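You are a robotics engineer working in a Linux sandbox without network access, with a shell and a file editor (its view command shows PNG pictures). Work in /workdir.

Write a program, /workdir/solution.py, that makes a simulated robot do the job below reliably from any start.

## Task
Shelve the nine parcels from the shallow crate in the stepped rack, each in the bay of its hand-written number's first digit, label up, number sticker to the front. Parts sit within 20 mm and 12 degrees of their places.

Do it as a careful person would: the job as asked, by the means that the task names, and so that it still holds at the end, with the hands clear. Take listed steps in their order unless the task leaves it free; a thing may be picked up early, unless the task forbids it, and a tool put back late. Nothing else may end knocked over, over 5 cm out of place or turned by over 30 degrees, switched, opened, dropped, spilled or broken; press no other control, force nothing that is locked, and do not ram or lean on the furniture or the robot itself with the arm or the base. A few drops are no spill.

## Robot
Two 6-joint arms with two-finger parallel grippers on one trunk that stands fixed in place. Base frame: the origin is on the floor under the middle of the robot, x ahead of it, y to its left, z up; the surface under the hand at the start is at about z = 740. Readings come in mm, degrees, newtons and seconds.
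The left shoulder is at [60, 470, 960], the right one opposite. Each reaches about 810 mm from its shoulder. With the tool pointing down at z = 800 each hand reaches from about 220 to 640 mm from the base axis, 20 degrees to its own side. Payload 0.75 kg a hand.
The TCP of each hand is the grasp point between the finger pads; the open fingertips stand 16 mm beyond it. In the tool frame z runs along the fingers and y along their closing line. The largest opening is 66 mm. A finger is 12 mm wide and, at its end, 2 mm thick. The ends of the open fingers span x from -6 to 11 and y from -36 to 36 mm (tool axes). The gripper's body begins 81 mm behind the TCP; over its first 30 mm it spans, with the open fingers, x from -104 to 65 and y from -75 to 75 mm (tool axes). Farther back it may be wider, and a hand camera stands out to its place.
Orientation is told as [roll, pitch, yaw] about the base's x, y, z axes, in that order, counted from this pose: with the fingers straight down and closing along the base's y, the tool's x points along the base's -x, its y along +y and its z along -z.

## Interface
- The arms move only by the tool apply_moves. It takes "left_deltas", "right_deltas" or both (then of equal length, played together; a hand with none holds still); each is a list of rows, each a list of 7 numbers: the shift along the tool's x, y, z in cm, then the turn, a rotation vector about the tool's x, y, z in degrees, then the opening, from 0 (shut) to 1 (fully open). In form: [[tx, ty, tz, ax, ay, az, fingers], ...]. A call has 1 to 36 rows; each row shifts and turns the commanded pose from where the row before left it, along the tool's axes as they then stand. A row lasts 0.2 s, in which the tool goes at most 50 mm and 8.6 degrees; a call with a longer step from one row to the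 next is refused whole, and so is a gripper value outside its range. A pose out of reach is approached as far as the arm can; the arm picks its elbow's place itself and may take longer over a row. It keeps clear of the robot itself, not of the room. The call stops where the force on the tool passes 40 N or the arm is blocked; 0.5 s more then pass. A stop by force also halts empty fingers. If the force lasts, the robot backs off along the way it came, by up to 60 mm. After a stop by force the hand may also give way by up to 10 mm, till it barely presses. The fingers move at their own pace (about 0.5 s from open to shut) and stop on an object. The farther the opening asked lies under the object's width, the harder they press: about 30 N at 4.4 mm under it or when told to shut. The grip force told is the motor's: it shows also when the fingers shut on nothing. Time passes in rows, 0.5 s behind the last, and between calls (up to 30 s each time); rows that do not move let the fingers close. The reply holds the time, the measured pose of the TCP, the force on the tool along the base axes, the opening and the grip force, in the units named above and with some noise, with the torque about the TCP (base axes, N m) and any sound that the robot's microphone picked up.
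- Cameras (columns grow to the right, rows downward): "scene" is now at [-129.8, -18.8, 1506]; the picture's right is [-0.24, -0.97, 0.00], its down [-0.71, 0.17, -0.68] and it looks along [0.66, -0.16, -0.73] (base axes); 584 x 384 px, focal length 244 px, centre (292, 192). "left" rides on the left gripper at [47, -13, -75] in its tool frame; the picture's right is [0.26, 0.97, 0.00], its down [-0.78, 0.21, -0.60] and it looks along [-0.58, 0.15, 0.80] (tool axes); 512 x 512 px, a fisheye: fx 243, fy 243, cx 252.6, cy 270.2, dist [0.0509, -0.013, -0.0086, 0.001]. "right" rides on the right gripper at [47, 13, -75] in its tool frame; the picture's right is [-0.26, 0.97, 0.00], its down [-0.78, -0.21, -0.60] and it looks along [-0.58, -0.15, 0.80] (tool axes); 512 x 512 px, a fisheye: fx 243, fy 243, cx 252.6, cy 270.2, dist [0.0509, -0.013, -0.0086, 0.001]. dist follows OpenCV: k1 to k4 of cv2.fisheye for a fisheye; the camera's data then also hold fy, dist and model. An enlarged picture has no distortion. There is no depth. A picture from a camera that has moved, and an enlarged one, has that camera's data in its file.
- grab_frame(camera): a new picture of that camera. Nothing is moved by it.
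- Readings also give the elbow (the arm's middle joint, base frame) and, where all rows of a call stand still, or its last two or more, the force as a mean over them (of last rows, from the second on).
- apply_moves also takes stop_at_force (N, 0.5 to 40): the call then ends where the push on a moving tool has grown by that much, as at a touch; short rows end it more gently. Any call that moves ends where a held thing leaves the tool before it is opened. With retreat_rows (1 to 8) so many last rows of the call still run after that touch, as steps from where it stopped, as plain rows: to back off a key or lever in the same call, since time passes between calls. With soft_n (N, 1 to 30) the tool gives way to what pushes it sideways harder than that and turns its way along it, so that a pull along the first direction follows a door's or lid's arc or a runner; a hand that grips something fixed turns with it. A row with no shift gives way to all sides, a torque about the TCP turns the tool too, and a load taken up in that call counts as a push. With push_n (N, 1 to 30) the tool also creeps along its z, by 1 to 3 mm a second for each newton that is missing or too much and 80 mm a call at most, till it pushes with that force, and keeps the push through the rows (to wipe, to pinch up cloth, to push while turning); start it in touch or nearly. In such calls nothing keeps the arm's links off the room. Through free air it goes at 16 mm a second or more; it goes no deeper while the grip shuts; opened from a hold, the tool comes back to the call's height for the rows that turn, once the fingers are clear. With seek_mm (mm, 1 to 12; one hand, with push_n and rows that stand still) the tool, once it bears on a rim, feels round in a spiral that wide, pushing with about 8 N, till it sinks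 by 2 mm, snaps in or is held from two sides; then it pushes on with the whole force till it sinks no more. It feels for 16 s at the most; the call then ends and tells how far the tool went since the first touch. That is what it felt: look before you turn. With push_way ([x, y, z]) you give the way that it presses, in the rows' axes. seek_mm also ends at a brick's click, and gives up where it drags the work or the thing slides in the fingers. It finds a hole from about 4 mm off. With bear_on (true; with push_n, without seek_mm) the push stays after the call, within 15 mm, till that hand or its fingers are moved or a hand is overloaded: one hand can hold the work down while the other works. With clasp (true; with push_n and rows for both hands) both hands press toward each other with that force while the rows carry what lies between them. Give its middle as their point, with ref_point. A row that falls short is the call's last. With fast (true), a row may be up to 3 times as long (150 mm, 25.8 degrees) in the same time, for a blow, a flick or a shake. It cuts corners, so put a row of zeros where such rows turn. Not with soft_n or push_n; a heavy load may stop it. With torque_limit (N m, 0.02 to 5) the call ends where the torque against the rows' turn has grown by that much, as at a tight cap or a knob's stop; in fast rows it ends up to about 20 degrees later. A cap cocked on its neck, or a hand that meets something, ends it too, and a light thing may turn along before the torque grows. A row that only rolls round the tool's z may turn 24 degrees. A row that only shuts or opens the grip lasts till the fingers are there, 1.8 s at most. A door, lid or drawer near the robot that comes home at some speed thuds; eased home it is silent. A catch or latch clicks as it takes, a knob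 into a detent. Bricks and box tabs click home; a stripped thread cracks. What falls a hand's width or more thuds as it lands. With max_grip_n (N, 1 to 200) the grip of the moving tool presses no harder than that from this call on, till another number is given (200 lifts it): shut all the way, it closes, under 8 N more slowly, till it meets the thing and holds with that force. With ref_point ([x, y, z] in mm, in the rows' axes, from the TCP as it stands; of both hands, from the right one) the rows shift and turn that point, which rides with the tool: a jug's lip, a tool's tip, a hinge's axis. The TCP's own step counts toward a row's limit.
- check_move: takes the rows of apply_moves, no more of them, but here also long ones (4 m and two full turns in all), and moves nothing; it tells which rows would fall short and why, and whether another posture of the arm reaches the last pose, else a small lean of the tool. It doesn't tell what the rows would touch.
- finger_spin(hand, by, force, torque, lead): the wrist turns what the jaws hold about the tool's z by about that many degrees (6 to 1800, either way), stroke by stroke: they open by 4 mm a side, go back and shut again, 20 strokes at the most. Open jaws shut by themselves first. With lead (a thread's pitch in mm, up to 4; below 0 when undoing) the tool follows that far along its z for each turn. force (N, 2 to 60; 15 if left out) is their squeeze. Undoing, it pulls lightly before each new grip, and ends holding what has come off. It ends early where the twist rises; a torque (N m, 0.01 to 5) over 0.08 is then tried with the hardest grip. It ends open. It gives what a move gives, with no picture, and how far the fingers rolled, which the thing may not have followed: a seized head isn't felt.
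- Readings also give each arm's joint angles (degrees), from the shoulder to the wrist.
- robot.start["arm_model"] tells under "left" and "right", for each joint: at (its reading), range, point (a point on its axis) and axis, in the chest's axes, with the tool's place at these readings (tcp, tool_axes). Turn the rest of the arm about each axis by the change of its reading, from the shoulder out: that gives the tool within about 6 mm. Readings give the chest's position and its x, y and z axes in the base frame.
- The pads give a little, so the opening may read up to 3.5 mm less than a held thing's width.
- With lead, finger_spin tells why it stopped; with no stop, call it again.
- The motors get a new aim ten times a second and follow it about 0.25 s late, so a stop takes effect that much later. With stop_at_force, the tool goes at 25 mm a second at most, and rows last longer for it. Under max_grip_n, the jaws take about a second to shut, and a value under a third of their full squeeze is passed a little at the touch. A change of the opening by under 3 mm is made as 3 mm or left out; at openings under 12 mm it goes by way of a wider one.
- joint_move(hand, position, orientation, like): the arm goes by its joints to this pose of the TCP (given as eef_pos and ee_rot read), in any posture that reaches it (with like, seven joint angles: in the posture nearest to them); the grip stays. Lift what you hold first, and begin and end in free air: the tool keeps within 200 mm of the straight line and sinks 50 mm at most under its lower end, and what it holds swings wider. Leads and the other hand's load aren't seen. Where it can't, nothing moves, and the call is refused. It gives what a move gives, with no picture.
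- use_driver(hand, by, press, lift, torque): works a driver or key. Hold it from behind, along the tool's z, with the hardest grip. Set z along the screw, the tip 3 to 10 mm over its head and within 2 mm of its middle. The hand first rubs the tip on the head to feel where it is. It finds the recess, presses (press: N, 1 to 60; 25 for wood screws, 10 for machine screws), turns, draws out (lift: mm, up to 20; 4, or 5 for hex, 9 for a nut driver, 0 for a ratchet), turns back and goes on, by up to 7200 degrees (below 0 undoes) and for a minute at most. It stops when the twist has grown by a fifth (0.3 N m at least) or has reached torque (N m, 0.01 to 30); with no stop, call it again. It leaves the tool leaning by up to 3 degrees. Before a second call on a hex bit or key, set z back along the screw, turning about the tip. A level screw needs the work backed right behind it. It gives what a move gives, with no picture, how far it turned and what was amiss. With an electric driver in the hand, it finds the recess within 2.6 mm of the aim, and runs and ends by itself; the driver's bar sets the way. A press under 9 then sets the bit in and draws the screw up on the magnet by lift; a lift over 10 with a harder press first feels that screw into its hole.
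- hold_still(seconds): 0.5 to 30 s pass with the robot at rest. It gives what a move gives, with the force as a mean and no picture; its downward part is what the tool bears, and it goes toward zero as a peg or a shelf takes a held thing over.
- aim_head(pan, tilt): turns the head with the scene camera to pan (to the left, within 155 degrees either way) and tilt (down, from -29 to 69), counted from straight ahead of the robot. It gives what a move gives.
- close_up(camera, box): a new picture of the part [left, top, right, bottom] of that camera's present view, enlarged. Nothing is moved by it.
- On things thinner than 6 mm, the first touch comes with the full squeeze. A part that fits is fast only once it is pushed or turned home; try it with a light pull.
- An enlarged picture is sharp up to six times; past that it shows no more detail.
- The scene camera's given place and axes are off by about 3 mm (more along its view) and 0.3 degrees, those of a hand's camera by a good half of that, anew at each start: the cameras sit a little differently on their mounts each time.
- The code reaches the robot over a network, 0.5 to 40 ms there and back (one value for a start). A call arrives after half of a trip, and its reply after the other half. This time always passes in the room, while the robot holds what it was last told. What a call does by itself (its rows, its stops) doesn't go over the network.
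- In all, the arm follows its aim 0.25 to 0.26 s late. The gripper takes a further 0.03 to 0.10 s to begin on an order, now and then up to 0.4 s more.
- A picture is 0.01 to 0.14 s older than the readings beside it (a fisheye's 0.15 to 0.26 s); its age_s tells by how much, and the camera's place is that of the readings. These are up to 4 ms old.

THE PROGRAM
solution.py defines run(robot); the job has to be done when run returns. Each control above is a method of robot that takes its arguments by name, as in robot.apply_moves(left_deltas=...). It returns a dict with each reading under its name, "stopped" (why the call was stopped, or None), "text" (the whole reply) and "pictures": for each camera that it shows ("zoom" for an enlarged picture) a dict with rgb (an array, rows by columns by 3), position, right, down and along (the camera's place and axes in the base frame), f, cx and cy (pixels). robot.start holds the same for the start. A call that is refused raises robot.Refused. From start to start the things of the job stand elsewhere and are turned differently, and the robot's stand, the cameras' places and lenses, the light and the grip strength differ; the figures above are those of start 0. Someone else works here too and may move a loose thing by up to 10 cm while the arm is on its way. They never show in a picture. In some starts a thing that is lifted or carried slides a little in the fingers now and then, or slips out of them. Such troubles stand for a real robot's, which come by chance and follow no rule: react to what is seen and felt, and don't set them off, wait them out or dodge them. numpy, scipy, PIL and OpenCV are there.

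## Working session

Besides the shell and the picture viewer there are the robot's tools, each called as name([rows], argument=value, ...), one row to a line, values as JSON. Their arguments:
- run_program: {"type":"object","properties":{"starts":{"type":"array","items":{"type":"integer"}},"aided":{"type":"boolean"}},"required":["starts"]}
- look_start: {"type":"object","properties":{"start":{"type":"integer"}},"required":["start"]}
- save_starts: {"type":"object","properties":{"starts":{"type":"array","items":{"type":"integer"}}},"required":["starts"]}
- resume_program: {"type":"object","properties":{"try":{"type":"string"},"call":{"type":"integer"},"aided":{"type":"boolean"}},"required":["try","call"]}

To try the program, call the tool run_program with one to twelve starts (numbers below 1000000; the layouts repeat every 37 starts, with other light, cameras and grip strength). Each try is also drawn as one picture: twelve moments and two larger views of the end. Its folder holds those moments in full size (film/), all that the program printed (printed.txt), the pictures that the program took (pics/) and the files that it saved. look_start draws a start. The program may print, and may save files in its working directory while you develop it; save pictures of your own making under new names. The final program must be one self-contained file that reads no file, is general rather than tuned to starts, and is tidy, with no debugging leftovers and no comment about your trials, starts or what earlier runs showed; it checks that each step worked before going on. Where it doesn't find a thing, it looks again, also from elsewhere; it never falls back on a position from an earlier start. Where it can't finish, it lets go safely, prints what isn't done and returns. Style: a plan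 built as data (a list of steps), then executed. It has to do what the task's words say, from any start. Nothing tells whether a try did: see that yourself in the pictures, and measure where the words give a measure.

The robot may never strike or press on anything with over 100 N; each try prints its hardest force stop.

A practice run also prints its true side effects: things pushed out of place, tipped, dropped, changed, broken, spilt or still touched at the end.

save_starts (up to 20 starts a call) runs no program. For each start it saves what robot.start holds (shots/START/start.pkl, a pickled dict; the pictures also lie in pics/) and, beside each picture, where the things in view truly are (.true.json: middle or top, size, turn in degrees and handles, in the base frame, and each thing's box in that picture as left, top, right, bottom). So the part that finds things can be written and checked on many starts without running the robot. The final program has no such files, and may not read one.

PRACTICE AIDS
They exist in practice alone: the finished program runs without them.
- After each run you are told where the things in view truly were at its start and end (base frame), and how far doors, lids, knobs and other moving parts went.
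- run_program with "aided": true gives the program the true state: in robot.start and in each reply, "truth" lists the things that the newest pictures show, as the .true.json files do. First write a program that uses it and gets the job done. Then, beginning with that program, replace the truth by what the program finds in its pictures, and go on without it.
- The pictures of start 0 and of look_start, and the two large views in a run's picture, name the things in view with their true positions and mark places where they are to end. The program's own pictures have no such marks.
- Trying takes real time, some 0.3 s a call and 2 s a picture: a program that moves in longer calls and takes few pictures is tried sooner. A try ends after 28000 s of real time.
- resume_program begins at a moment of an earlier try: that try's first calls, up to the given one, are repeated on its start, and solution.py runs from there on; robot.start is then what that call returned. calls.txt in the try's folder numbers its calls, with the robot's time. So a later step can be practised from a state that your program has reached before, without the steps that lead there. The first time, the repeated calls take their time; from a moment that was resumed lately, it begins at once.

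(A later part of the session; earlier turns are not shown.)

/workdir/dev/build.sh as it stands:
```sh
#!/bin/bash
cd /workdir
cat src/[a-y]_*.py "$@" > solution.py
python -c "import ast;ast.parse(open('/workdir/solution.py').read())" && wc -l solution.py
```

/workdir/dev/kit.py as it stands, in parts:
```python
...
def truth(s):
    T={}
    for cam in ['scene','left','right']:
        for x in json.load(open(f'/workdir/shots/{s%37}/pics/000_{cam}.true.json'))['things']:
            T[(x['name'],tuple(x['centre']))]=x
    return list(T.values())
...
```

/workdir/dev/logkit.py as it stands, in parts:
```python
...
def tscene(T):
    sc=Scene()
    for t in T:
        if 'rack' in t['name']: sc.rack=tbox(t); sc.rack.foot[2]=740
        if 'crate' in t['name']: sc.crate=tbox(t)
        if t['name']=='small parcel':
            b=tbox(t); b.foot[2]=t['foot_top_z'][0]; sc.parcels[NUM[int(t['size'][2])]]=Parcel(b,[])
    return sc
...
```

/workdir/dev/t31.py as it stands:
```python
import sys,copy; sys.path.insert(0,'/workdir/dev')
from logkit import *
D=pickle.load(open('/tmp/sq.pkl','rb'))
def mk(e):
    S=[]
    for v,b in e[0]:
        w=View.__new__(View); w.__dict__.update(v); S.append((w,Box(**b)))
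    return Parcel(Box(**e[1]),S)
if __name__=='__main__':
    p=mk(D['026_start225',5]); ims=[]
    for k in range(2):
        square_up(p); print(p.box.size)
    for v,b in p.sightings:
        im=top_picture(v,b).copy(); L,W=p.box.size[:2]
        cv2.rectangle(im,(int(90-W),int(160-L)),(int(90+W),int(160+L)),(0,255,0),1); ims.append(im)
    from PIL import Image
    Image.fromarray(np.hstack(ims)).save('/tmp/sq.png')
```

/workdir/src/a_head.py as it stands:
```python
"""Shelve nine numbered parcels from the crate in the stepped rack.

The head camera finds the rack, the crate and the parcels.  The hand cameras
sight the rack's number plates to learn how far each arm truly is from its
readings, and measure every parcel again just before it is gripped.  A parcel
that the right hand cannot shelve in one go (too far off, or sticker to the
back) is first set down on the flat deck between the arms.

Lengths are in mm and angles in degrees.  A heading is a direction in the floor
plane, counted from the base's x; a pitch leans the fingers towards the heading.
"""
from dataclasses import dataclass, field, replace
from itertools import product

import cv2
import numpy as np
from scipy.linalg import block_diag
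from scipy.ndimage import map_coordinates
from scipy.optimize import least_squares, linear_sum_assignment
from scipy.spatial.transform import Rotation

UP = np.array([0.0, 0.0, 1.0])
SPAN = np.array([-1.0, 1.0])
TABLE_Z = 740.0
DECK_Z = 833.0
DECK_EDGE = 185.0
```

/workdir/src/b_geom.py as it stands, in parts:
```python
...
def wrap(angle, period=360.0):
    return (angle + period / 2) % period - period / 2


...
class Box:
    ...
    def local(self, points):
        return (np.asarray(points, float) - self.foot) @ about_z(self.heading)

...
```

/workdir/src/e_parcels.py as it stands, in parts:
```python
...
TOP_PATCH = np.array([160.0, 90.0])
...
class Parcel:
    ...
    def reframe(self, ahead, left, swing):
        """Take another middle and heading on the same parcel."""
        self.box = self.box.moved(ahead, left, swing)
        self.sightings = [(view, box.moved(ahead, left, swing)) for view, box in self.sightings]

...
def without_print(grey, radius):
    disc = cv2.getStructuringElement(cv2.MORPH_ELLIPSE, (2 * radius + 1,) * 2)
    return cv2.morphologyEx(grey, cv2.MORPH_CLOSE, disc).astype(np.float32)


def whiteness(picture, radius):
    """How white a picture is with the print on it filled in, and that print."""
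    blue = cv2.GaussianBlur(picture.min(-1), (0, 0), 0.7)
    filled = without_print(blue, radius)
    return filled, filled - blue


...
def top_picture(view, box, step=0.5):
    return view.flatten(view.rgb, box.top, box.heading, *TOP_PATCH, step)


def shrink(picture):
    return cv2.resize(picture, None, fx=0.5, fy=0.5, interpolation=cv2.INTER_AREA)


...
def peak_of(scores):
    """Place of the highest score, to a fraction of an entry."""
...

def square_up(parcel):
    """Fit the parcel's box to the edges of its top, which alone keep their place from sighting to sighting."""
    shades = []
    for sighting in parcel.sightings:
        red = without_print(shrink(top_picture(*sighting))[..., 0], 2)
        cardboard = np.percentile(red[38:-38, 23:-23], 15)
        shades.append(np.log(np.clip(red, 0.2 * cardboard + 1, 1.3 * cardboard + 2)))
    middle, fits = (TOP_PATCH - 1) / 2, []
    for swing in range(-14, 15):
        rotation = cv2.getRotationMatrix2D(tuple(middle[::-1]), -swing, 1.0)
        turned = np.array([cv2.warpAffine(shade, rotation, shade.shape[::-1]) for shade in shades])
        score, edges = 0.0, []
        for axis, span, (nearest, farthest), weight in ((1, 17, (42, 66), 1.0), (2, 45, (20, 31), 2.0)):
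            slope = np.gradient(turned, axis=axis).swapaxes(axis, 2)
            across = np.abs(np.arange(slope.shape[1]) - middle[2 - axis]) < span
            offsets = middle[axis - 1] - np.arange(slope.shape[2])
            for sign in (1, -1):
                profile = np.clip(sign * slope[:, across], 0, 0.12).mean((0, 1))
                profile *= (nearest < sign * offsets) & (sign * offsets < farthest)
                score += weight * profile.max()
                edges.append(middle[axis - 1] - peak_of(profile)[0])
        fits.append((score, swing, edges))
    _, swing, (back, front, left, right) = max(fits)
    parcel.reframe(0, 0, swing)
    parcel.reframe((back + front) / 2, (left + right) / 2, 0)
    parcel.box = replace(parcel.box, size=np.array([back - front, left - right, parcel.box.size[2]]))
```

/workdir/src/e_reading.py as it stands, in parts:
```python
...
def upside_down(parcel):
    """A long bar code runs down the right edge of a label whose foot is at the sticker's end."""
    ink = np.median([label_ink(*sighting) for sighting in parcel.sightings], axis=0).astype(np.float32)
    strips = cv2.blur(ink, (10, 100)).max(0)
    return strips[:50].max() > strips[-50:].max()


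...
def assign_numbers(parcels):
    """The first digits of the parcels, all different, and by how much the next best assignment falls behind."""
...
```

```bash
cd /workdir && cat > dev/t32.py <<'E'
import sys; sys.path.insert(0,'/workdir/dev')
from t31 import *
def top_shades(view, box, level, grow):
    top = shrink(top_picture(view, box))
    red, white = without_print(top[..., 0], 2), whiteness(top, 2)[0]
    cardboard, paper = np.percentile(red[38:-38, 23:-23], 15), np.percentile(white[38:-38, 23:-23], 75)
    bare = cv2.erode((white < level * paper).astype(np.float32), np.ones((grow, 1)))
    return np.dstack([np.log(np.clip(red, 0.2 * cardboard + 1, 1.3 * cardboard + 2)), bare]).astype(np.float32)
def square_new(parcel, level=0.7, grow=7, ends=(42,66)):
    layers = [top_shades(*s, level, grow) for s in parcel.sightings]
    middle, fits = (TOP_PATCH - 1) / 2, []
    for swing in range(-14, 15):
        rotation = cv2.getRotationMatrix2D(tuple(middle[::-1]), -swing, 1.0)
        turned, bare = np.moveaxis([cv2.warpAffine(layer, rotation, layer.shape[1::-1]) for layer in layers], -1, 0)
        score, edges = 0.0, []
        for axis, span, (nearest, farthest), weight in ((1, 17, ends, bare), (2, 45, (20, 31), 1.0)):
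            slope = (np.gradient(turned, axis=axis)*weight).swapaxes(axis, 2)
            across = np.abs(np.arange(slope.shape[1]) - middle[2 - axis]) < span
            offsets = middle[axis - 1] - np.arange(slope.shape[2])
            for sign in (1, -1):
                profile = np.clip(sign * slope[:, across], 0, 0.12).mean((0, 1))
                profile *= (nearest < sign * offsets) & (sign * offsets < farthest)
                score += axis * profile.max()
                edges.append(middle[axis - 1] - peak_of(profile)[0])
        fits.append((score, swing, edges))
    _, swing, (back, front, left, right) = max(fits)
    parcel.reframe(0, 0, swing)
    parcel.reframe((back + front) / 2, (left + right) / 2, 0)
    parcel.box = replace(parcel.box, size=np.array([back - front, left - right, parcel.box.size[2]]))
kw=eval(sys.argv[1]); rows=[]
for key,e in D.items():
    a,b=mk(e),mk(e)
    for k in range(2): square_up(a); square_new(b,**kw)
    d=a.box.local(b.box.foot)[:2]; dh=wrap(a.box.heading-b.box.heading)
    rows.append([*(a.box.size-e[2])[:2],*(b.box.size-e[2])[:2],*d,dh])
    if np.abs(d).max()>1.2 or abs(dh)>1.5: print(key,np.round(rows[-1],1))
rows=np.array(rows); print(kw,len(rows)); print(np.percentile(rows,[0,1,10,50,90,99,100],axis=0))
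E
export OMP_NUM_THREADS=1; (timeout 570 python dev/t32.py '{}' > /tmp/o1 & timeout 570 python dev/t32.py 'dict(ends=(36,72))' > /tmp/o2; wait); cat /tmp/o1 /tmp/o2
```

```text
('024_start201', 2) [-0.9 -1.9  2.6 -1.9  1.7  0.   0. ]
('024_start207', 4) [-1.8 -2.5  0.1 -2.9  1.4 -0.1  1. ]
('024_start208', 3) [-2.8 -1.3 -2.6 -1.5  0.  -0.   2. ]
('024_start210', 7) [-0.9 -1.6 -1.2 -1.6 -1.4 -0.   0. ]
('024_start211', 9) [ 0.7 -0.   1.2 -0.8  0.4 -0.1  2. ]
('025_start212', 9) [-1.  -0.6  0.5 -0.7  0.4 -0.3 -2. ]
('025_start213', 1) [-3.  -2.5 -0.2 -2.6 -1.3 -0.2  1. ]
('025_start219', 3) [-1.  -0.5 -0.2 -0.6  0.1 -0.2  2. ]
('026_start225', 4) [-1.6 -2.  -1.5 -1.6  0.  -0.3 -2. ]
('026_start225', 2) [-3.6 -2.1 -0.9 -2.1  1.5  0.   0. ]
('026_start225', 5) [-17.7  -0.7  -1.4  -0.9   7.5   0.1  -1. ]
('026_start226', 9) [-0.  -0.9  0.9 -1.   0.1 -0.2 -2. ]
('026_start227', 9) [-0.4 -0.6  1.3 -0.6  0.7 -0.2 -2. ]
{} 243
[[-17.73  -7.52  -4.36  -7.52  -1.44  -0.35  -2.  ]
 [ -3.92  -7.18  -3.86  -7.1   -0.99  -0.27  -2.  ]
 [ -2.8   -3.83  -2.71  -3.83  -0.35  -0.03   0.  ]
 [ -1.14  -1.96  -0.83  -1.96   0.     0.     0.  ]
 [  0.13  -0.85   1.03  -0.82   0.34   0.01   0.  ]
 [  1.12   0.06   2.76   0.04   1.43   0.12   1.58]
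 [  1.67   2.11   3.66   2.11   7.5    0.28   2.  ]]
('024_start201', 2) [-0.9 -1.9  2.5 -1.9  1.7  0.   0. ]
('024_start207', 4) [-1.8 -2.5  0.1 -2.9  1.4 -0.1  1. ]
('024_start208', 3) [-2.8 -1.3 -2.6 -1.5  0.  -0.   2. ]
('024_start210', 7) [-0.9 -1.6 -1.2 -1.6 -1.4 -0.   0. ]
('024_start211', 9) [ 0.7 -0.   1.2 -0.8  0.4 -0.1  2. ]
('025_start212', 9) [-1.  -0.6  0.5 -0.7  0.4 -0.3 -2. ]
('025_start213', 1) [-3.  -2.5 -0.2 -2.6 -1.3 -0.2  1. ]
('025_start219', 3) [-1.  -0.5 -0.2 -0.6  0.1 -0.2  2. ]
('025_start220', 8) [-1.  -3.8 -0.7 -3.7 -0.1 -0.1  2. ]
('026_start225', 4) [-1.6 -2.  -1.5 -1.6  0.  -0.3 -2. ]
('026_start225', 2) [-3.6 -2.1 -0.9 -2.1  1.5  0.   0. ]
('026_start225', 5) [-17.7  -0.7  -1.4  -0.9   7.5   0.1  -1. ]
('026_start226', 9) [-0.  -0.9  0.9 -1.   0.1 -0.2 -2. ]
('026_start227', 9) [-0.4 -0.6  1.3 -0.6  0.7 -0.2 -2. ]
{'ends': (36, 72)} 243
[[-17.73  -7.52  -4.36  -7.52  -1.44  -0.35  -2.  ]
 [ -3.92  -7.18  -3.86  -7.1   -0.99  -0.27  -2.  ]
 [ -2.8   -3.83  -2.67  -3.85  -0.35  -0.03   0.  ]
 [ -1.14  -1.96  -0.83  -1.96   0.     0.     0.  ]
 [  0.13  -0.85   1.03  -0.82   0.34   0.01   0.  ]
 [  1.12   0.06   2.76   0.04   1.43   0.12   2.  ]
 [  1.67   2.11   3.66   2.11   7.5    0.28   2.  ]]
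```

```bash
cd /workdir && python - <<'E'
import re
p='src/e_parcels.py'; s=open(p).read()
i=s.index('def square_up(parcel):')
s=s[:i]+'''def top_layers(view, box):
    """The shades of a parcel's top, and where they are clear of the label's ends."""
    top = shrink(top_picture(view, box))
    red, white = without_print(top[..., 0], 2), whiteness(top, 2)[0]
    cardboard, paper = np.percentile(red[38:-38, 23:-23], 15), np.percentile(white[38:-38, 23:-23], 75)
    bare = cv2.erode((white < 0.7 * paper).astype(np.float32), np.ones((7, 1)))
    return np.dstack([np.log(np.clip(red, 0.2 * cardboard + 1, 1.3 * cardboard + 2)), bare]).astype(np.float32)


def square_up(parcel):
    """Fit the parcel's box to the edges of its top, which alone keep their place from sighting to sighting."""
    layers = [top_layers(*sighting) for sighting in parcel.sightings]
    middle, fits = (TOP_PATCH - 1) / 2, []
    for swing in range(-14, 15):
        rotation = cv2.getRotationMatrix2D(tuple(middle[::-1]), -swing, 1.0)
        shades, bare = np.moveaxis([cv2.warpAffine(layer, rotation, layer.shape[1::-1]) for layer in layers], -1, 0)
        score, edges = 0.0, []
        for axis, span, (nearest, farthest), counted, weight in ((1, 17, (38, 70), bare, 1), (2, 45, (20, 31), 1, 2)):
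            slope = (np.gradient(shades, axis=axis) * counted).swapaxes(axis, 2)
            across = np.abs(np.arange(slope.shape[1]) - middle[2 - axis]) < span
            offsets = middle[axis - 1] - np.arange(slope.shape[2])
            for sign in (1, -1):
                profile = np.clip(sign * slope[:, across], 0, 0.12).mean((0, 1))
                profile *= (nearest < sign * offsets) & (sign * offsets < farthest)
                score += weight * profile.max()
                edges.append(middle[axis - 1] - peak_of(profile)[0])
        fits.append((score, swing, edges))
    _, swing, (back, front, left, right) = max(fits)
    parcel.reframe(0, 0, swing)
    parcel.reframe((back + front) / 2, (left + right) / 2, 0)
    parcel.box = replace(parcel.box, size=np.array([back - front, left - right, parcel.box.size[2]]))
'''
open(p,'w').write(s)
E
cat > dev/t33.py <<'E'
import sys; sys.path.insert(0,'/workdir/dev')
from t31 import *
runs=sorted({k[0] for k in D}); errs=[]
for r in runs:
    tr=tscene(truth(int(r.split('start')[1])%37)); ns=[k[1] for k in D if k[0]==r]; ps=[mk(D[r,n]) for n in ns]
    for p in ps: square_up(p); square_up(p); p.reframe(0,0,180*upside_down(p))
    nums,lead=assign_numbers(ps)
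    dh=[wrap(p.box.heading-tr.parcels[n].box.heading) for p,n in zip(ps,ns)]; dl=[p.box.size[0]-tr.parcels[n].box.size[0] for p,n in zip(ps,ns)]
    print(r,nums==ns,round(lead,1),'dh',np.abs(dh).max().round(1),'dl',np.abs(dl).max().round(1))
E
OMP_NUM_THREADS=1 timeout 570 python dev/t33.py
```

```text
024_start200 True 2.0 dh 2.9 dl 3.8
024_start201 True 2.0 dh 2.0 dl 2.8
024_start202 True 2.7 dh 3.0 dl 2.4
024_start204 True 1.9 dh 3.0 dl 3.7
024_start205 True 2.1 dh 1.7 dl 3.6
024_start206 True 2.1 dh 2.7 dl 2.6
024_start207 True 1.1 dh 2.1 dl 3.2
024_start208 True 1.7 dh 2.9 dl 3.4
024_start209 True 2.3 dh 3.3 dl 3.2
024_start210 True 2.6 dh 2.0 dl 3.9
024_start211 True 2.2 dh 2.9 dl 2.3
025_start212 True 1.8 dh 2.0 dl 3.3
025_start213 True 1.2 dh 1.7 dl 3.4
025_start215 True 2.9 dh 2.0 dl 2.5
025_start216 True 2.0 dh 3.8 dl 4.4
025_start217 True 2.9 dh 1.5 dl 2.8
025_start218 True 2.5 dh 2.5 dl 2.8
025_start219 True 2.4 dh 2.0 dl 1.5
025_start220 True 2.2 dh 3.1 dl 2.4
025_start221 True 2.2 dh 1.7 dl 2.6
025_start223 True 1.9 dh 2.7 dl 1.9
026_start220 True 2.3 dh 3.1 dl 2.7
026_start222 True 2.2 dh 3.3 dl 3.1
026_start224 True 2.2 dh 2.9 dl 2.7
026_start225 True 2.6 dh 2.1 dl 3.7
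026_start226 True 2.7 dh 2.9 dl 1.6
026_start227 True 2.7 dh 1.5 dl 2.5
```

```bash
cd /workdir && dev/build.sh && rm -f trace.txt log.pkl && awk 'length>120{print FILENAME": "FNR}' solution.py; grep -nE 'open\(|pickle|truth|print\(|TODO|start [0-9]|trial|debug' solution.py; python -m pyflakes solution.py 2>&1 | head; python - <<'E'
import ast,re
s=open('/workdir/solution.py').read(); t=ast.parse(s)
names=[n.name for n in ast.walk(t) if isinstance(n,(ast.FunctionDef,ast.ClassDef))]+[x.id for n in t.body if isinstance(n,ast.Assign) for x in ast.walk(n.targets[0]) if isinstance(x,ast.Name)]
print('used once:',[n for n in set(names) if len(re.findall(r'\b'+n+r'\b',s))<2])
E
grep -n '#' solution.py; grep -n -B3 'HEAD_AIMS =' solution.py
```

```text
1661 solution.py
663:def without_print(grey, radius):
671:    filled = without_print(blue, radius)
816:    red, white = without_print(top[..., 0], 2), whiteness(top, 2)[0]
897:    ink = ((white > 0.55 * np.percentile(white, 85)) * (1 - grey / (without_print(grey, 12) + 1)))[:, 20:-20]
1636:        print(trouble)
1661:    print(f"Not shelved: the parcels for bays {left_over}." if left_over else "All nine parcels are shelved.")
python3.13: No module named pyflakes
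used once: []
29:# ---------------------------------------------------------------- geometry
181:# ---------------------------------------------------------------- arms
433:# ---------------------------------------------------------------- the rack
593:# ---------------------------------------------------------------- the crate and the parcels
846:# ---------------------------------------------------------------- reading the labels
848:# Pen strokes of the digits, as points "xy" on a grid of 10 by 10.
945:# ---------------------------------------------------------------- what is known of the room
1047:# ---------------------------------------------------------------- a parcel in the hand
1107:# ---------------------------------------------------------------- planning
1310:# ---------------------------------------------------------------- doing the job
1337:    # moves
1365:    # steps
1606-            self.rise(arm, HOVER + 10)
1607-
1608-
1609:HEAD_AIMS = ((0, 54), (-18, 48), (18, 60), (0, 44))
```

```bash
cd /workdir && python - <<'E'
p='src/i_run.py'; s=open(p).read()
s=s.replace('\n\nHEAD_AIMS','\n\n# ---------------------------------------------------------------- the whole job\n\nHEAD_AIMS',1); open(p,'w').write(s)
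import glob,re
for f in sorted(glob.glob('src/[b-i]_*.py')):
    s=open(f).read(); s='\n\n'+s.lstrip('\n'); open(f,'w').write(s.rstrip('\n')+'\n')
s=open('src/a_head.py').read(); open('src/a_head.py','w').write(s.rstrip('\n')+'\n')
E
dev/build.sh; grep -n -B3 '^# ---' solution.py | head -60; python -c "import solution; print(solution.run)"; rm -rf __pycache__; cp solution.py dev/solution_027.py
```

```text
1665 solution.py
26-DECK_EDGE = 185.0
27-
28-
29:# ---------------------------------------------------------------- geometry
--
179-    return turns[np.argsort(-contrast(view, image, *turned_back))]
180-
181-
182:# ---------------------------------------------------------------- arms
--
432-        return View(self.call("close_up", camera=camera, box=box)["pictures"]["zoom"])
433-
434-
435:# ---------------------------------------------------------------- the rack
--
592-    return count
593-
594-
595:# ---------------------------------------------------------------- the crate and the parcels
--
845-    parcel.box = replace(parcel.box, size=np.array([back - front, left - right, parcel.box.size[2]]))
846-
847-
848:# ---------------------------------------------------------------- reading the labels
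--
944-    return [int(column) + 1 for column in columns], votes[rows, columns].sum() - max(rivals)
945-
946-
947:# ---------------------------------------------------------------- what is known of the room
--
1046-                take(number, self.search(number, view, area))
1047-
1048-
1049:# ---------------------------------------------------------------- a parcel in the hand
--
1107-        return float(likeness[best]), hold
1108-
1109-
1110:# ---------------------------------------------------------------- planning
--
1309-    return [(pose.position, pose.axes) for pose in poses]
1310-
1311-
1312:# ---------------------------------------------------------------- doing the job
--
1608-            self.rise(arm, HOVER + 10)
1609-
1610-
1611:# ---------------------------------------------------------------- the whole job
<function run at 0x7f9d60180cc0>
```

run_program(starts=[302,311,319,326,333,341,352,360,368,375,384,391], aided=false)

```text
start 302: the program ran to its end; ended at 917 s after 503 calls; force stops 0; side effects: none; picture: runs/027_start302/film.png
truly, at the start (base frame, mm): small parcel middle [497.0, 133.0, 776.0], turned -94.0 degrees; small parcel middle [354.0, 105.0, 784.0], turned 89.0 degrees; small parcel middle [504.0, 321.0, 774.0], turned -92.0 degrees; small parcel middle [363.0, 346.0, 780.0], turned -94.0 degrees; small parcel middle [493.0, 39.0, 778.0], turned 89.0 degrees; small parcel middle [360.0, 266.0, 786.0], turned -92.0 degrees; small parcel middle [501.0, 227.0, 782.0], turned 86.0 degrees; small parcel middle [350.0, 25.0, 775.0], turned -91.0 degrees; small parcel middle [357.0, 185.0, 773.0], turned -92.0 degrees; stepped parcel rack middle [415.0, -275.0, 842.0], turned -90.0 degrees; shallow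 parcel crate middle [428.0, 183.0, 769.0], turned -92.0 degrees; battery cover middle [280.0, 495.0, 748.0], turned -3.0 degrees; battery cover middle [370.0, 495.0, 748.0], turned 3.0 degrees
truly, at the end (base frame, mm): small parcel middle [347.0, -122.0, 811.0], turned -88.0 degrees; small parcel middle [346.0, -199.0, 819.0], turned -89.0 degrees; small parcel middle [349.0, -273.0, 809.0], turned -89.0 degrees; small parcel middle [348.0, -351.0, 815.0], turned -90.0 degrees; small parcel middle [349.0, -427.0, 813.0], turned -90.0 degrees; small parcel middle [483.0, -161.0, 886.0], turned -90.0 degrees; small parcel middle [485.0, -236.0, 882.0], turned -90.0 degrees; small parcel middle [484.0, -313.0, 875.0], turned -88.0 degrees; small parcel middle [489.0, -389.0, 873.0], turned -90.0 degrees; handheld scanner middle [331.0, 600.0, 751.0], turned -93.0 degrees; battery cover middle [280.0, 495.0, 748.0], turned -3.0 degrees; handheld scanner middle [331.0, 698.0, 751.0], turned -89.0 degrees; battery cover middle [370.0, 495.0, 748.0], turned 3.0 degrees; battery cover middle [460.0, 495.0, 748.0], turned 1.0 degrees; handheld scanner middle [331.0, 795.0, 751.0], turned -92.0 degrees; charging dock middle [495.0, 745.0, 761.0], turned -90.0 degrees
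parcel 2 is not where it was
All nine parcels are shelved.

start 311: the program ran to its end; ended at 934 s after 502 calls; force stops 0; side effects: none; picture: runs/027_start311/film.png
truly, at the start (base frame, mm): small parcel middle [490.0, 105.0, 776.0], turned -83.0 degrees; small parcel middle [355.0, 50.0, 784.0], turned 100.0 degrees; small parcel middle [461.0, 291.0, 774.0], turned -81.0 degrees; small parcel middle [318.0, 289.0, 780.0], turned -83.0 degrees; small parcel middle [505.0, 12.0, 778.0], turned 100.0 degrees; small parcel middle [330.0, 209.0, 786.0], turned -81.0 degrees; small parcel middle [476.0, 198.0, 782.0], turned 97.0 degrees; small parcel middle [367.0, -29.0, 775.0], turned -80.0 degrees; small parcel middle [343.0, 130.0, 773.0], turned -81.0 degrees; shallow parcel crate middle [413.0, 141.0, 769.0], turned -81.0 degrees; stepped parcel rack middle [415.0, -325.0, 842.0], turned -90.0 degrees; battery cover middle [280.0, 445.0, 748.0], turned -3.0 degrees
truly, at the end (base frame, mm): small parcel middle [348.0, -170.0, 811.0], turned -89.0 degrees; small parcel middle [349.0, -245.0, 819.0], turned -91.0 degrees; small parcel middle [351.0, -322.0, 809.0], turned -90.0 degrees; small parcel middle [345.0, -400.0, 815.0], turned -90.0 degrees; small parcel middle [346.0, -477.0, 813.0], turned -91.0 degrees; small parcel middle [484.0, -210.0, 886.0], turned -90.0 degrees; small parcel middle [487.0, -285.0, 882.0], turned -90.0 degrees; small parcel middle [485.0, -362.0, 875.0], turned -88.0 degrees; small parcel middle [485.0, -438.0, 873.0], turned -89.0 degrees; handheld scanner middle [331.0, 648.0, 751.0], turned -89.0 degrees; handheld scanner middle [331.0, 550.0, 751.0], turned -93.0 degrees; handheld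 scanner middle [331.0, 745.0, 751.0], turned -92.0 degrees; battery cover middle [280.0, 445.0, 748.0], turned -3.0 degrees; battery cover middle [370.0, 445.0, 748.0], turned 3.0 degrees; battery cover middle [460.0, 445.0, 748.0], turned 1.0 degrees; charging dock middle [495.0, 695.0, 761.0], turned -90.0 degrees
the fingers met something beside parcel 4
All nine parcels are shelved.

start 319: the program ran to its end; ended at 972 s after 517 calls; force stops 0; side effects: none; picture: runs/027_start319/film.png
truly, at the start (base frame, mm): small parcel middle [581.0, 189.0, 776.0], turned -86.0 degrees; small parcel middle [442.0, 143.0, 784.0], turned 97.0 degrees; small parcel middle [564.0, 377.0, 774.0], turned -85.0 degrees; small parcel middle [421.0, 384.0, 780.0], turned -86.0 degrees; small parcel middle [589.0, 96.0, 778.0], turned 97.0 degrees; small parcel middle [428.0, 304.0, 786.0], turned -85.0 degrees; small parcel middle [572.0, 283.0, 782.0], turned 94.0 degrees; small parcel middle [449.0, 63.0, 775.0], turned -83.0 degrees; small parcel middle [435.0, 223.0, 773.0], turned -85.0 degrees; shallow parcel crate middle [506.0, 230.0, 769.0], turned -85.0 degrees; stepped parcel rack middle [516.0, -225.0, 842.0], turned -90.0 degrees; battery cover middle [380.0, 545.0, 748.0], turned -3.0 degrees; battery cover middle [470.0, 545.0, 748.0], turned 3.0 degrees; battery cover middle [560.0, 545.0, 748.0], turned 1.0 degrees; handheld scanner middle [431.0, 650.0, 751.0], turned -93.0 degrees; battery cover middle [650.0, 545.0, 748.0], turned -1.0 degrees
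truly, at the end (base frame, mm): small parcel middle [447.0, -72.0, 811.0], turned -88.0 degrees; small parcel middle [447.0, -148.0, 819.0], turned -90.0 degrees; small parcel middle [449.0, -222.0, 809.0], turned -90.0 degrees; small parcel middle [452.0, -296.0, 815.0], turned -90.0 degrees; small parcel middle [445.0, -378.0, 813.0], turned -90.0 degrees; small parcel middle [584.0, -107.0, 886.0], turned -90.0 degrees; small parcel middle [583.0, -186.0, 882.0], turned -90.0 degrees; small parcel middle [586.0, -262.0, 875.0], turned -88.0 degrees; small parcel middle [585.0, -339.0, 873.0], turned -89.0 degrees; battery cover middle [380.0, 545.0, 748.0], turned -3.0 degrees; handheld scanner middle [431.0, 650.0, 751.0], turned -93.0 degrees; battery cover middle [470.0, 545.0, 748.0], turned 3.0 degrees; handheld scanner middle [431.0, 748.0, 751.0], turned -89.0 degrees; battery cover middle [560.0, 545.0, 748.0], turned 1.0 degrees
parcel 7 is not where it was
All nine parcels are shelved.

start 326: the program ran to its end; ended at 894 s after 489 calls; force stops 0; side effects: none; picture: runs/027_start326/film.png
truly, at the start (base frame, mm): small parcel middle [485.0, 160.0, 776.0], turned -88.0 degrees; small parcel middle [345.0, 118.0, 784.0], turned 95.0 degrees; small parcel middle [475.0, 347.0, 774.0], turned -87.0 degrees; small parcel middle [332.0, 359.0, 780.0], turned -88.0 degrees; small parcel middle [491.0, 66.0, 778.0], turned 95.0 degrees; small parcel middle [336.0, 279.0, 786.0], turned -87.0 degrees; small parcel middle [480.0, 253.0, 782.0], turned 92.0 degrees; small parcel middle [350.0, 38.0, 775.0], turned -85.0 degrees; small parcel middle [341.0, 199.0, 773.0], turned -87.0 degrees; shallow parcel crate middle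 [412.0, 203.0, 769.0], turned -87.0 degrees; stepped parcel rack middle [416.0, -275.0, 842.0], turned -90.0 degrees; battery cover middle [370.0, 495.0, 748.0], turned 3.0 degrees; battery cover middle [280.0, 495.0, 748.0], turned -3.0 degrees; battery cover middle [460.0, 495.0, 748.0], turned 1.0 degrees
truly, at the end (base frame, mm): small parcel middle [347.0, -119.0, 811.0], turned -90.0 degrees; small parcel middle [346.0, -198.0, 819.0], turned -90.0 degrees; small parcel middle [348.0, -272.0, 809.0], turned -90.0 degrees; small parcel middle [348.0, -350.0, 815.0], turned -90.0 degrees; small parcel middle [346.0, -427.0, 813.0], turned -90.0 degrees; small parcel middle [483.0, -159.0, 886.0], turned -91.0 degrees; small parcel middle [486.0, -234.0, 882.0], turned -90.0 degrees; small parcel middle [487.0, -310.0, 875.0], turned -90.0 degrees; small parcel middle [486.0, -388.0, 873.0], turned -90.0 degrees; handheld scanner middle [331.0, 600.0, 751.0], turned -93.0 degrees; handheld scanner middle [331.0, 698.0, 751.0], turned -89.0 degrees; battery cover middle [280.0, 495.0, 748.0], turned -3.0 degrees; battery cover middle [370.0, 495.0, 748.0], turned 3.0 degrees; handheld scanner middle [331.0, 795.0, 751.0], turned -92.0 degrees; battery cover middle [460.0, 495.0, 748.0], turned 1.0 degrees; charging dock middle [495.0, 745.0, 761.0], turned -90.0 degrees
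All nine parcels are shelved.

start 333: the program ran to its end; ended at 804 s after 438 calls; force stops 0; side effects: none; picture: runs/027_start333/film.png
truly, at the start (base frame, mm): small parcel middle [547.0, -5.0, 776.0], turned -86.0 degrees; small parcel middle [410.0, -53.0, 784.0], turned 97.0 degrees; small parcel middle [528.0, 182.0, 774.0], turned -84.0 degrees; small parcel middle [385.0, 187.0, 780.0], turned -86.0 degrees; small parcel middle [557.0, -99.0, 778.0], turned 97.0 degrees; small parcel middle [393.0, 107.0, 786.0], turned -84.0 degrees; small parcel middle [538.0, 88.0, 782.0], turned 94.0 degrees; small parcel middle [418.0, -133.0, 775.0], turned -83.0 degrees; small parcel middle [401.0, 27.0, 773.0], turned -84.0 degrees; shallow parcel crate middle [472.0, 34.0, 769.0], turned -84.0 degrees; stepped parcel rack middle [366.0, -425.0, 842.0], turned -90.0 degrees; battery cover middle [320.0, 345.0, 748.0], turned 3.0 degrees; battery cover middle [410.0, 345.0, 748.0], turned 1.0 degrees; battery cover middle [230.0, 345.0, 748.0], turned -3.0 degrees; battery cover middle [500.0, 345.0, 748.0], turned -1.0 degrees
truly, at the end (base frame, mm): small parcel middle [298.0, -272.0, 811.0], turned -90.0 degrees; small parcel middle [299.0, -347.0, 819.0], turned -91.0 degrees; small parcel middle [299.0, -425.0, 809.0], turned -90.0 degrees; small parcel middle [300.0, -503.0, 815.0], turned -90.0 degrees; small parcel middle [294.0, -580.0, 813.0], turned -90.0 degrees; small parcel middle [439.0, -308.0, 886.0], turned -90.0 degrees; small parcel middle [438.0, -384.0, 882.0], turned -91.0 degrees; small parcel middle [436.0, -464.0, 875.0], turned -88.0 degrees; small parcel middle [436.0, -540.0, 873.0],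 turned -90.0 degrees; handheld scanner middle [281.0, 645.0, 751.0], turned -92.0 degrees; handheld scanner middle [281.0, 548.0, 751.0], turned -89.0 degrees; handheld scanner middle [281.0, 742.0, 751.0], turned -87.0 degrees; handheld scanner middle [281.0, 450.0, 751.0], turned -93.0 degrees; charging dock middle [445.0, 595.0, 761.0], turned -90.0 degrees; stepped parcel rack middle [366.0, -425.0, 842.0], turned -90.0 degrees; battery cover middle [320.0, 345.0, 748.0], turned 3.0 degrees
parcel 4 is not where it was
the right hand was stopped: stopped in row 11 (right hand): the held thing left the tool; the commanded pose is now the measured one
All nine parcels are shelved.

start 341: the program ran to its end; ended at 795 s after 432 calls; force stops 0; side effects: none; picture: runs/027_start341/film.png
truly, at the start (base frame, mm): small parcel middle [486.0, 31.0, 776.0], turned -96.0 degrees; small parcel middle [341.0, 9.0, 784.0], turned 87.0 degrees; small parcel middle [501.0, 218.0, 774.0], turned -95.0 degrees; small parcel middle [361.0, 250.0, 780.0], turned -96.0 degrees; small parcel middle [478.0, -63.0, 778.0], turned 87.0 degrees; small parcel middle [355.0, 170.0, 786.0], turned -95.0 degrees; small parcel middle [493.0, 125.0, 782.0], turned 84.0 degrees; small parcel middle [335.0, -71.0, 775.0], turned -93.0 degrees; small parcel middle [348.0, 90.0, 773.0], turned -95.0 degrees; shallow parcel crate middle [419.0, 84.0, 769.0], turned -95.0 degrees; stepped parcel rack middle [366.0, -375.0, 842.0], turned -90.0 degrees; battery cover middle [320.0, 395.0, 748.0], turned 3.0 degrees; battery cover middle [410.0, 395.0, 748.0], turned 1.0 degrees; battery cover middle [230.0, 395.0, 748.0], turned -3.0 degrees; battery cover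 middle [500.0, 395.0, 748.0], turned -1.0 degrees
truly, at the end (base frame, mm): small parcel middle [297.0, -220.0, 811.0], turned -90.0 degrees; small parcel middle [297.0, -297.0, 819.0], turned -90.0 degrees; small parcel middle [302.0, -372.0, 809.0], turned -90.0 degrees; small parcel middle [300.0, -446.0, 815.0], turned -90.0 degrees; small parcel middle [302.0, -522.0, 813.0], turned -90.0 degrees; small parcel middle [435.0, -257.0, 886.0], turned -90.0 degrees; small parcel middle [437.0, -334.0, 882.0], turned -90.0 degrees; small parcel middle [439.0, -407.0, 875.0], turned -90.0 degrees; small parcel middle [439.0, -484.0, 873.0], turned -90.0 degrees; handheld scanner middle [281.0, 598.0, 751.0], turned -89.0 degrees; handheld scanner middle [281.0, 695.0, 751.0], turned -92.0 degrees; handheld scanner middle [281.0, 500.0, 751.0], turned -93.0 degrees; charging dock middle [445.0, 645.0, 761.0], turned -90.0 degrees; handheld scanner middle [281.0, 792.0, 751.0], turned -87.0 degrees; battery cover middle [230.0, 395.0, 748.0], turned -3.0 degrees; battery cover middle [320.0, 395.0, 748.0], turned 3.0 degrees
All nine parcels are shelved.

start 352: the program ran to its end; ended at 862 s after 465 calls; force stops 0; side effects: none; picture: runs/027_start352/film.png
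truly, at the start (base frame, mm): small parcel middle [498.0, 50.0, 776.0], turned -89.0 degrees; small parcel middle [357.0, 10.0, 784.0], turned 94.0 degrees; small parcel middle [489.0, 238.0, 774.0], turned -87.0 degrees; small parcel middle [346.0, 251.0, 780.0], turned -89.0 degrees; small parcel middle [502.0, -44.0, 778.0], turned 94.0 degrees; small parcel middle [350.0, 171.0, 786.0], turned -87.0 degrees; small parcel middle [493.0, 144.0, 782.0], turned 91.0 degrees; small parcel middle [361.0, -71.0, 775.0], turned -86.0 degrees; small parcel middle [354.0, 90.0, 773.0], turned -87.0 degrees; shallow parcel crate middle [424.0, 94.0, 769.0], turned -87.0 degrees; stepped parcel rack middle [366.0, -375.0, 842.0], turned -90.0 degrees; battery cover middle [320.0, 395.0, 748.0], turned 3.0 degrees; battery cover middle [410.0, 395.0, 748.0], turned 1.0 degrees; battery cover middle [230.0, 395.0, 748.0], turned -3.0 degrees; battery cover middle [500.0, 395.0, 748.0], turned -1.0 degrees
truly, at the end (base frame, mm): small parcel middle [298.0, -219.0, 811.0], turned -90.0 degrees; small parcel middle [298.0, -298.0, 819.0], turned -91.0 degrees; small parcel middle [298.0, -372.0, 809.0], turned -89.0 degrees; small parcel middle [300.0, -450.0, 815.0], turned -91.0 degrees; small parcel middle [294.0, -525.0, 813.0], turned -90.0 degrees; small parcel middle [442.0, -257.0, 886.0], turned -90.0 degrees; small parcel middle [437.0, -334.0, 882.0], turned -90.0 degrees; small parcel middle [437.0, -411.0, 875.0], turned -88.0 degrees; small parcel middle [438.0, -487.0, 873.0], turned -90.0 degrees; handheld scanner middle [281.0, 598.0, 751.0], turned -89.0 degrees; handheld scanner middle [281.0, 695.0, 751.0], turned -92.0 degrees; handheld scanner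 middle [281.0, 500.0, 751.0], turned -93.0 degrees; charging dock middle [445.0, 645.0, 761.0], turned -90.0 degrees; handheld scanner middle [281.0, 792.0, 751.0], turned -87.0 degrees; battery cover middle [320.0, 395.0, 748.0], turned 3.0 degrees; battery cover middle [230.0, 395.0, 748.0], turned -3.0 degrees
All nine parcels are shelved.

start 360: the program ran to its end; ended at 986 s after 530 calls; force stops 0; side effects: none; picture: runs/027_start360/film.png
truly, at the start (base frame, mm): small parcel middle [520.0, 59.0, 776.0], turned -92.0 degrees; small parcel middle [378.0, 27.0, 784.0], turned 91.0 degrees; small parcel middle [523.0, 247.0, 774.0], turned -91.0 degrees; small parcel middle [382.0, 269.0, 780.0], turned -92.0 degrees; small parcel middle [519.0, -35.0, 778.0], turned 91.0 degrees; small parcel middle [380.0, 188.0, 786.0], turned -91.0 degrees; small parcel middle [522.0, 153.0, 782.0], turned 88.0 degrees; small parcel middle [376.0, -53.0, 775.0], turned -89.0 degrees; small parcel middle [379.0, 108.0, 773.0], turned -91.0 degrees; shallow parcel crate middle [450.0, 107.0, 769.0], turned -91.0 degrees; battery cover middle [330.0, 445.0, 748.0], turned -3.0 degrees; battery cover middle [420.0, 445.0, 748.0], turned 3.0 degrees; battery cover middle [510.0, 445.0, 748.0], turned 1.0 degrees; stepped parcel rack middle [466.0, -325.0, 842.0], turned -90.0 degrees; battery cover middle [600.0, 445.0, 748.0], turned -1.0 degrees; handheld scanner middle [381.0, 550.0, 751.0], turned -93.0 degrees
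truly, at the end (base frame, mm): small parcel middle [398.0, -170.0, 811.0], turned -89.0 degrees; small parcel middle [397.0, -245.0, 819.0], turned -91.0 degrees; small parcel middle [399.0, -324.0, 809.0], turned -89.0 degrees; small parcel middle [397.0, -404.0, 815.0], turned -90.0 degrees; small parcel middle [397.0, -477.0, 813.0], turned -90.0 degrees; small parcel middle [530.0, -210.0, 886.0], turned -90.0 degrees; small parcel middle [531.0, -286.0, 882.0], turned -89.0 degrees; small parcel middle [534.0, -363.0, 875.0], turned -90.0 degrees; small parcel middle [534.0, -439.0, 873.0], turned -91.0 degrees; handheld scanner middle [381.0, 550.0, 751.0], turned -93.0 degrees; handheld scanner middle [381.0, 648.0, 751.0], turned -89.0 degrees; battery cover middle [330.0, 445.0, 748.0], turned -3.0 degrees; handheld scanner middle [381.0, 745.0, 751.0], turned -92.0 degrees; battery cover middle [420.0, 445.0, 748.0], turned 3.0 degrees; handheld scanner middle [381.0, 842.0, 751.0], turned -87.0 degrees; battery cover middle [510.0, 445.0, 748.0], turned 1.0 degrees
the fingers met something beside parcel 3
the fingers met something beside parcel 3
the fingers met something beside parcel 3
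All nine parcels are shelved.

start 368: the program ran to its end; ended at 825 s after 450 calls; force stops 0; side effects: none; picture: runs/027_start368/film.png
truly, at the start (base frame, mm): small parcel middle [458.0, 62.0, 776.0], turned -96.0 degrees; small parcel middle [314.0, 39.0, 784.0], turned 87.0 degrees; small parcel middle [472.0, 249.0, 774.0], turned -94.0 degrees; small parcel middle [332.0, 280.0, 780.0], turned -96.0 degrees; small parcel middle [451.0, -32.0, 778.0], turned 87.0 degrees; small parcel middle [326.0, 199.0, 786.0], turned -94.0 degrees; small parcel middle [465.0, 155.0, 782.0], turned 84.0 degrees; small parcel middle [308.0, -41.0, 775.0], turned -93.0 degrees; small parcel middle [320.0, 119.0, 773.0], turned -94.0 degrees; shallow parcel crate middle [390.0, 114.0, 769.0], turned -94.0 degrees; stepped parcel rack middle [366.0, -325.0, 842.0], turned -90.0 degrees; battery cover middle [320.0, 445.0, 748.0], turned 3.0 degrees; battery cover middle [410.0, 445.0, 748.0], turned 1.0 degrees; battery cover middle [230.0, 445.0, 748.0], turned -3.0 degrees; battery cover middle [500.0, 445.0, 748.0], turned -1.0 degrees
truly, at the end (base frame, mm): small parcel middle [295.0, -169.0, 811.0], turned -90.0 degrees; small parcel middle [299.0, -243.0, 819.0], turned -90.0 degrees; small parcel middle [297.0, -322.0, 809.0], turned -90.0 degrees; small parcel middle [296.0, -399.0, 815.0], turned -90.0 degrees; small parcel middle [297.0, -477.0, 813.0], turned -90.0 degrees; small parcel middle [435.0, -207.0, 886.0], turned -90.0 degrees; small parcel middle [432.0, -285.0, 882.0], turned -90.0 degrees; small parcel middle [434.0, -361.0, 875.0], turned -89.0 degrees; small parcel middle [436.0, -438.0, 873.0],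 turned -90.0 degrees; handheld scanner middle [281.0, 648.0, 751.0], turned -89.0 degrees; handheld scanner middle [281.0, 550.0, 751.0], turned -93.0 degrees; handheld scanner middle [281.0, 745.0, 751.0], turned -92.0 degrees; battery cover middle [320.0, 445.0, 748.0], turned 3.0 degrees; battery cover middle [230.0, 445.0, 748.0], turned -3.0 degrees; charging dock middle [445.0, 695.0, 761.0], turned -90.0 degrees; battery cover middle [410.0, 445.0, 748.0], turned 1.0 degrees
parcel 7 is not where it was
All nine parcels are shelved.

start 375: the program ran to its end; ended at 888 s after 491 calls; force stops 0; side effects: none; picture: runs/027_start375/film.png
truly, at the start (base frame, mm): small parcel middle [451.0, 135.0, 776.0], turned -88.0 degrees; small parcel middle [311.0, 93.0, 784.0], turned 95.0 degrees; small parcel middle [439.0, 323.0, 774.0], turned -86.0 degrees; small parcel middle [296.0, 334.0, 780.0], turned -88.0 degrees; small parcel middle [456.0, 41.0, 778.0], turned 95.0 degrees; small parcel middle [301.0, 253.0, 786.0], turned -86.0 degrees; small parcel middle [445.0, 229.0, 782.0], turned 92.0 degrees; small parcel middle [316.0, 12.0, 775.0], turned -85.0 degrees; small parcel middle [306.0, 173.0, 773.0], turned -86.0 degrees; stepped parcel rack middle [366.0, -275.0, 842.0], turned -90.0 degrees; shallow parcel crate middle [377.0, 177.0, 769.0], turned -86.0 degrees; battery cover middle [410.0, 495.0, 748.0], turned 1.0 degrees; battery cover middle [320.0, 495.0, 748.0], turned 3.0 degrees; battery cover middle [500.0, 495.0, 748.0], turned -1.0 degrees; battery cover middle [230.0, 495.0, 748.0], turned -3.0 degrees
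truly, at the end (base frame, mm): small parcel middle [298.0, -119.0, 811.0], turned -90.0 degrees; small parcel middle [297.0, -196.0, 819.0], turned -91.0 degrees; small parcel middle [301.0, -272.0, 809.0], turned -89.0 degrees; small parcel middle [299.0, -349.0, 815.0], turned -90.0 degrees; small parcel middle [301.0, -427.0, 813.0], turned -90.0 degrees; small parcel middle [438.0, -157.0, 886.0], turned -91.0 degrees; small parcel middle [435.0, -235.0, 882.0], turned -88.0 degrees; small parcel middle [440.0, -311.0, 875.0], turned -89.0 degrees; small parcel middle [441.0, -389.0, 873.0], turned -91.0 degrees; handheld scanner middle [281.0, 600.0, 751.0], turned -93.0 degrees; handheld scanner middle [281.0, 698.0, 751.0], turned -89.0 degrees; battery cover middle [320.0, 495.0, 748.0], turned 3.0 degrees; battery cover middle [230.0, 495.0, 748.0], turned -3.0 degrees; battery cover middle [410.0, 495.0, 748.0], turned 1.0 degrees; handheld scanner middle [281.0, 795.0, 751.0], turned -92.0 degrees; charging dock middle [445.0, 745.0, 761.0], turned -90.0 degrees
All nine parcels are shelved.

start 384: the program ran to its end; ended at 679 s after 384 calls; force stops 0; side effects: none; picture: runs/027_start384/film.png
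truly, at the start (base frame, mm): small parcel middle [475.0, 3.0, 776.0], turned -93.0 degrees; small parcel middle [332.0, -25.0, 784.0], turned 90.0 degrees; small parcel middle [481.0, 191.0, 774.0], turned -92.0 degrees; small parcel middle [340.0, 216.0, 780.0], turned -93.0 degrees; small parcel middle [472.0, -91.0, 778.0], turned 90.0 degrees; small parcel middle [337.0, 136.0, 786.0], turned -92.0 degrees; small parcel middle [478.0, 97.0, 782.0], turned 87.0 degrees; small parcel middle [329.0, -106.0, 775.0], turned -90.0 degrees; small parcel middle [334.0, 55.0, 773.0], turned -92.0 degrees; shallow parcel crate middle [405.0, 53.0, 769.0], turned -92.0 degrees; stepped parcel rack middle [416.0, -425.0, 842.0], turned -90.0 degrees; battery cover middle [280.0, 345.0, 748.0], turned -3.0 degrees; battery cover middle [370.0, 345.0, 748.0], turned 3.0 degrees
truly, at the end (base frame, mm): small parcel middle [346.0, -270.0, 811.0], turned -89.0 degrees; small parcel middle [351.0, -344.0, 819.0], turned -90.0 degrees; small parcel middle [349.0, -423.0, 809.0], turned -90.0 degrees; small parcel middle [348.0, -500.0, 815.0], turned -90.0 degrees; small parcel middle [345.0, -576.0, 813.0], turned -89.0 degrees; small parcel middle [483.0, -309.0, 886.0], turned -90.0 degrees; small parcel middle [484.0, -385.0, 882.0], turned -90.0 degrees; small parcel middle [484.0, -461.0, 875.0], turned -87.0 degrees; small parcel middle [486.0, -537.0, 873.0], turned -90.0 degrees; handheld scanner middle [331.0, 548.0, 751.0], turned -89.0 degrees; handheld scanner middle [331.0, 645.0, 751.0], turned -92.0 degrees; handheld scanner middle [331.0, 450.0, 751.0], turned -93.0 degrees; handheld scanner middle [331.0, 742.0, 751.0], turned -87.0 degrees; charging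 dock middle [495.0, 595.0, 761.0], turned -90.0 degrees; battery cover middle [280.0, 345.0, 748.0], turned -3.0 degrees; stepped parcel rack middle [416.0, -425.0, 842.0], turned -90.0 degrees
All nine parcels are shelved.

start 391: the program ran to its end; ended at 928 s after 506 calls; force stops 0; side effects: none; picture: runs/027_start391/film.png
truly, at the start (base frame, mm): small parcel middle [541.0, 46.0, 776.0], turned -97.0 degrees; small parcel middle [397.0, 26.0, 784.0], turned 86.0 degrees; small parcel middle [559.0, 233.0, 774.0], turned -96.0 degrees; small parcel middle [420.0, 266.0, 780.0], turned -97.0 degrees; small parcel middle [532.0, -48.0, 778.0], turned 86.0 degrees; small parcel middle [412.0, 186.0, 786.0], turned -96.0 degrees; small parcel middle [550.0, 139.0, 782.0], turned 83.0 degrees; small parcel middle [389.0, -54.0, 775.0], turned -94.0 degrees; small parcel middle [404.0, 106.0, 773.0], turned -96.0 degrees; stepped parcel rack middle [365.0, -375.0, 842.0], turned -90.0 degrees; shallow parcel crate middle [475.0, 99.0, 769.0], turned -96.0 degrees; battery cover middle [230.0, 395.0, 748.0], turned -3.0 degrees; battery cover middle [320.0, 395.0, 748.0], turned 3.0 degrees
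truly, at the end (base frame, mm): small parcel middle [298.0, -219.0, 811.0], turned -90.0 degrees; small parcel middle [297.0, -297.0, 819.0], turned -89.0 degrees; small parcel middle [300.0, -372.0, 809.0], turned -90.0 degrees; small parcel middle [299.0, -446.0, 815.0], turned -90.0 degrees; small parcel middle [300.0, -521.0, 813.0], turned -90.0 degrees; small parcel middle [435.0, -257.0, 886.0], turned -90.0 degrees; small parcel middle [437.0, -334.0, 882.0], turned -90.0 degrees; small parcel middle [438.0, -408.0, 875.0], turned -89.0 degrees; small parcel middle [436.0, -484.0, 873.0], turned -90.0 degrees; handheld scanner middle [281.0, 598.0, 751.0], turned -89.0 degrees; handheld scanner middle [281.0, 695.0, 751.0], turned -92.0 degrees; handheld scanner middle [281.0, 500.0, 751.0], turned -93.0 degrees; charging dock middle [445.0, 645.0, 761.0], turned -90.0 degrees; handheld scanner middle [281.0, 792.0, 751.0], turned -87.0 degrees; battery cover middle [320.0, 395.0, 748.0], turned 3.0 degrees; battery cover middle [230.0, 395.0, 748.0], turned -3.0 degrees
the left hand was stopped: stopped in row 5 (left hand): the held thing left the tool; the commanded pose is now the measured one
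All nine parcels are shelved.
```

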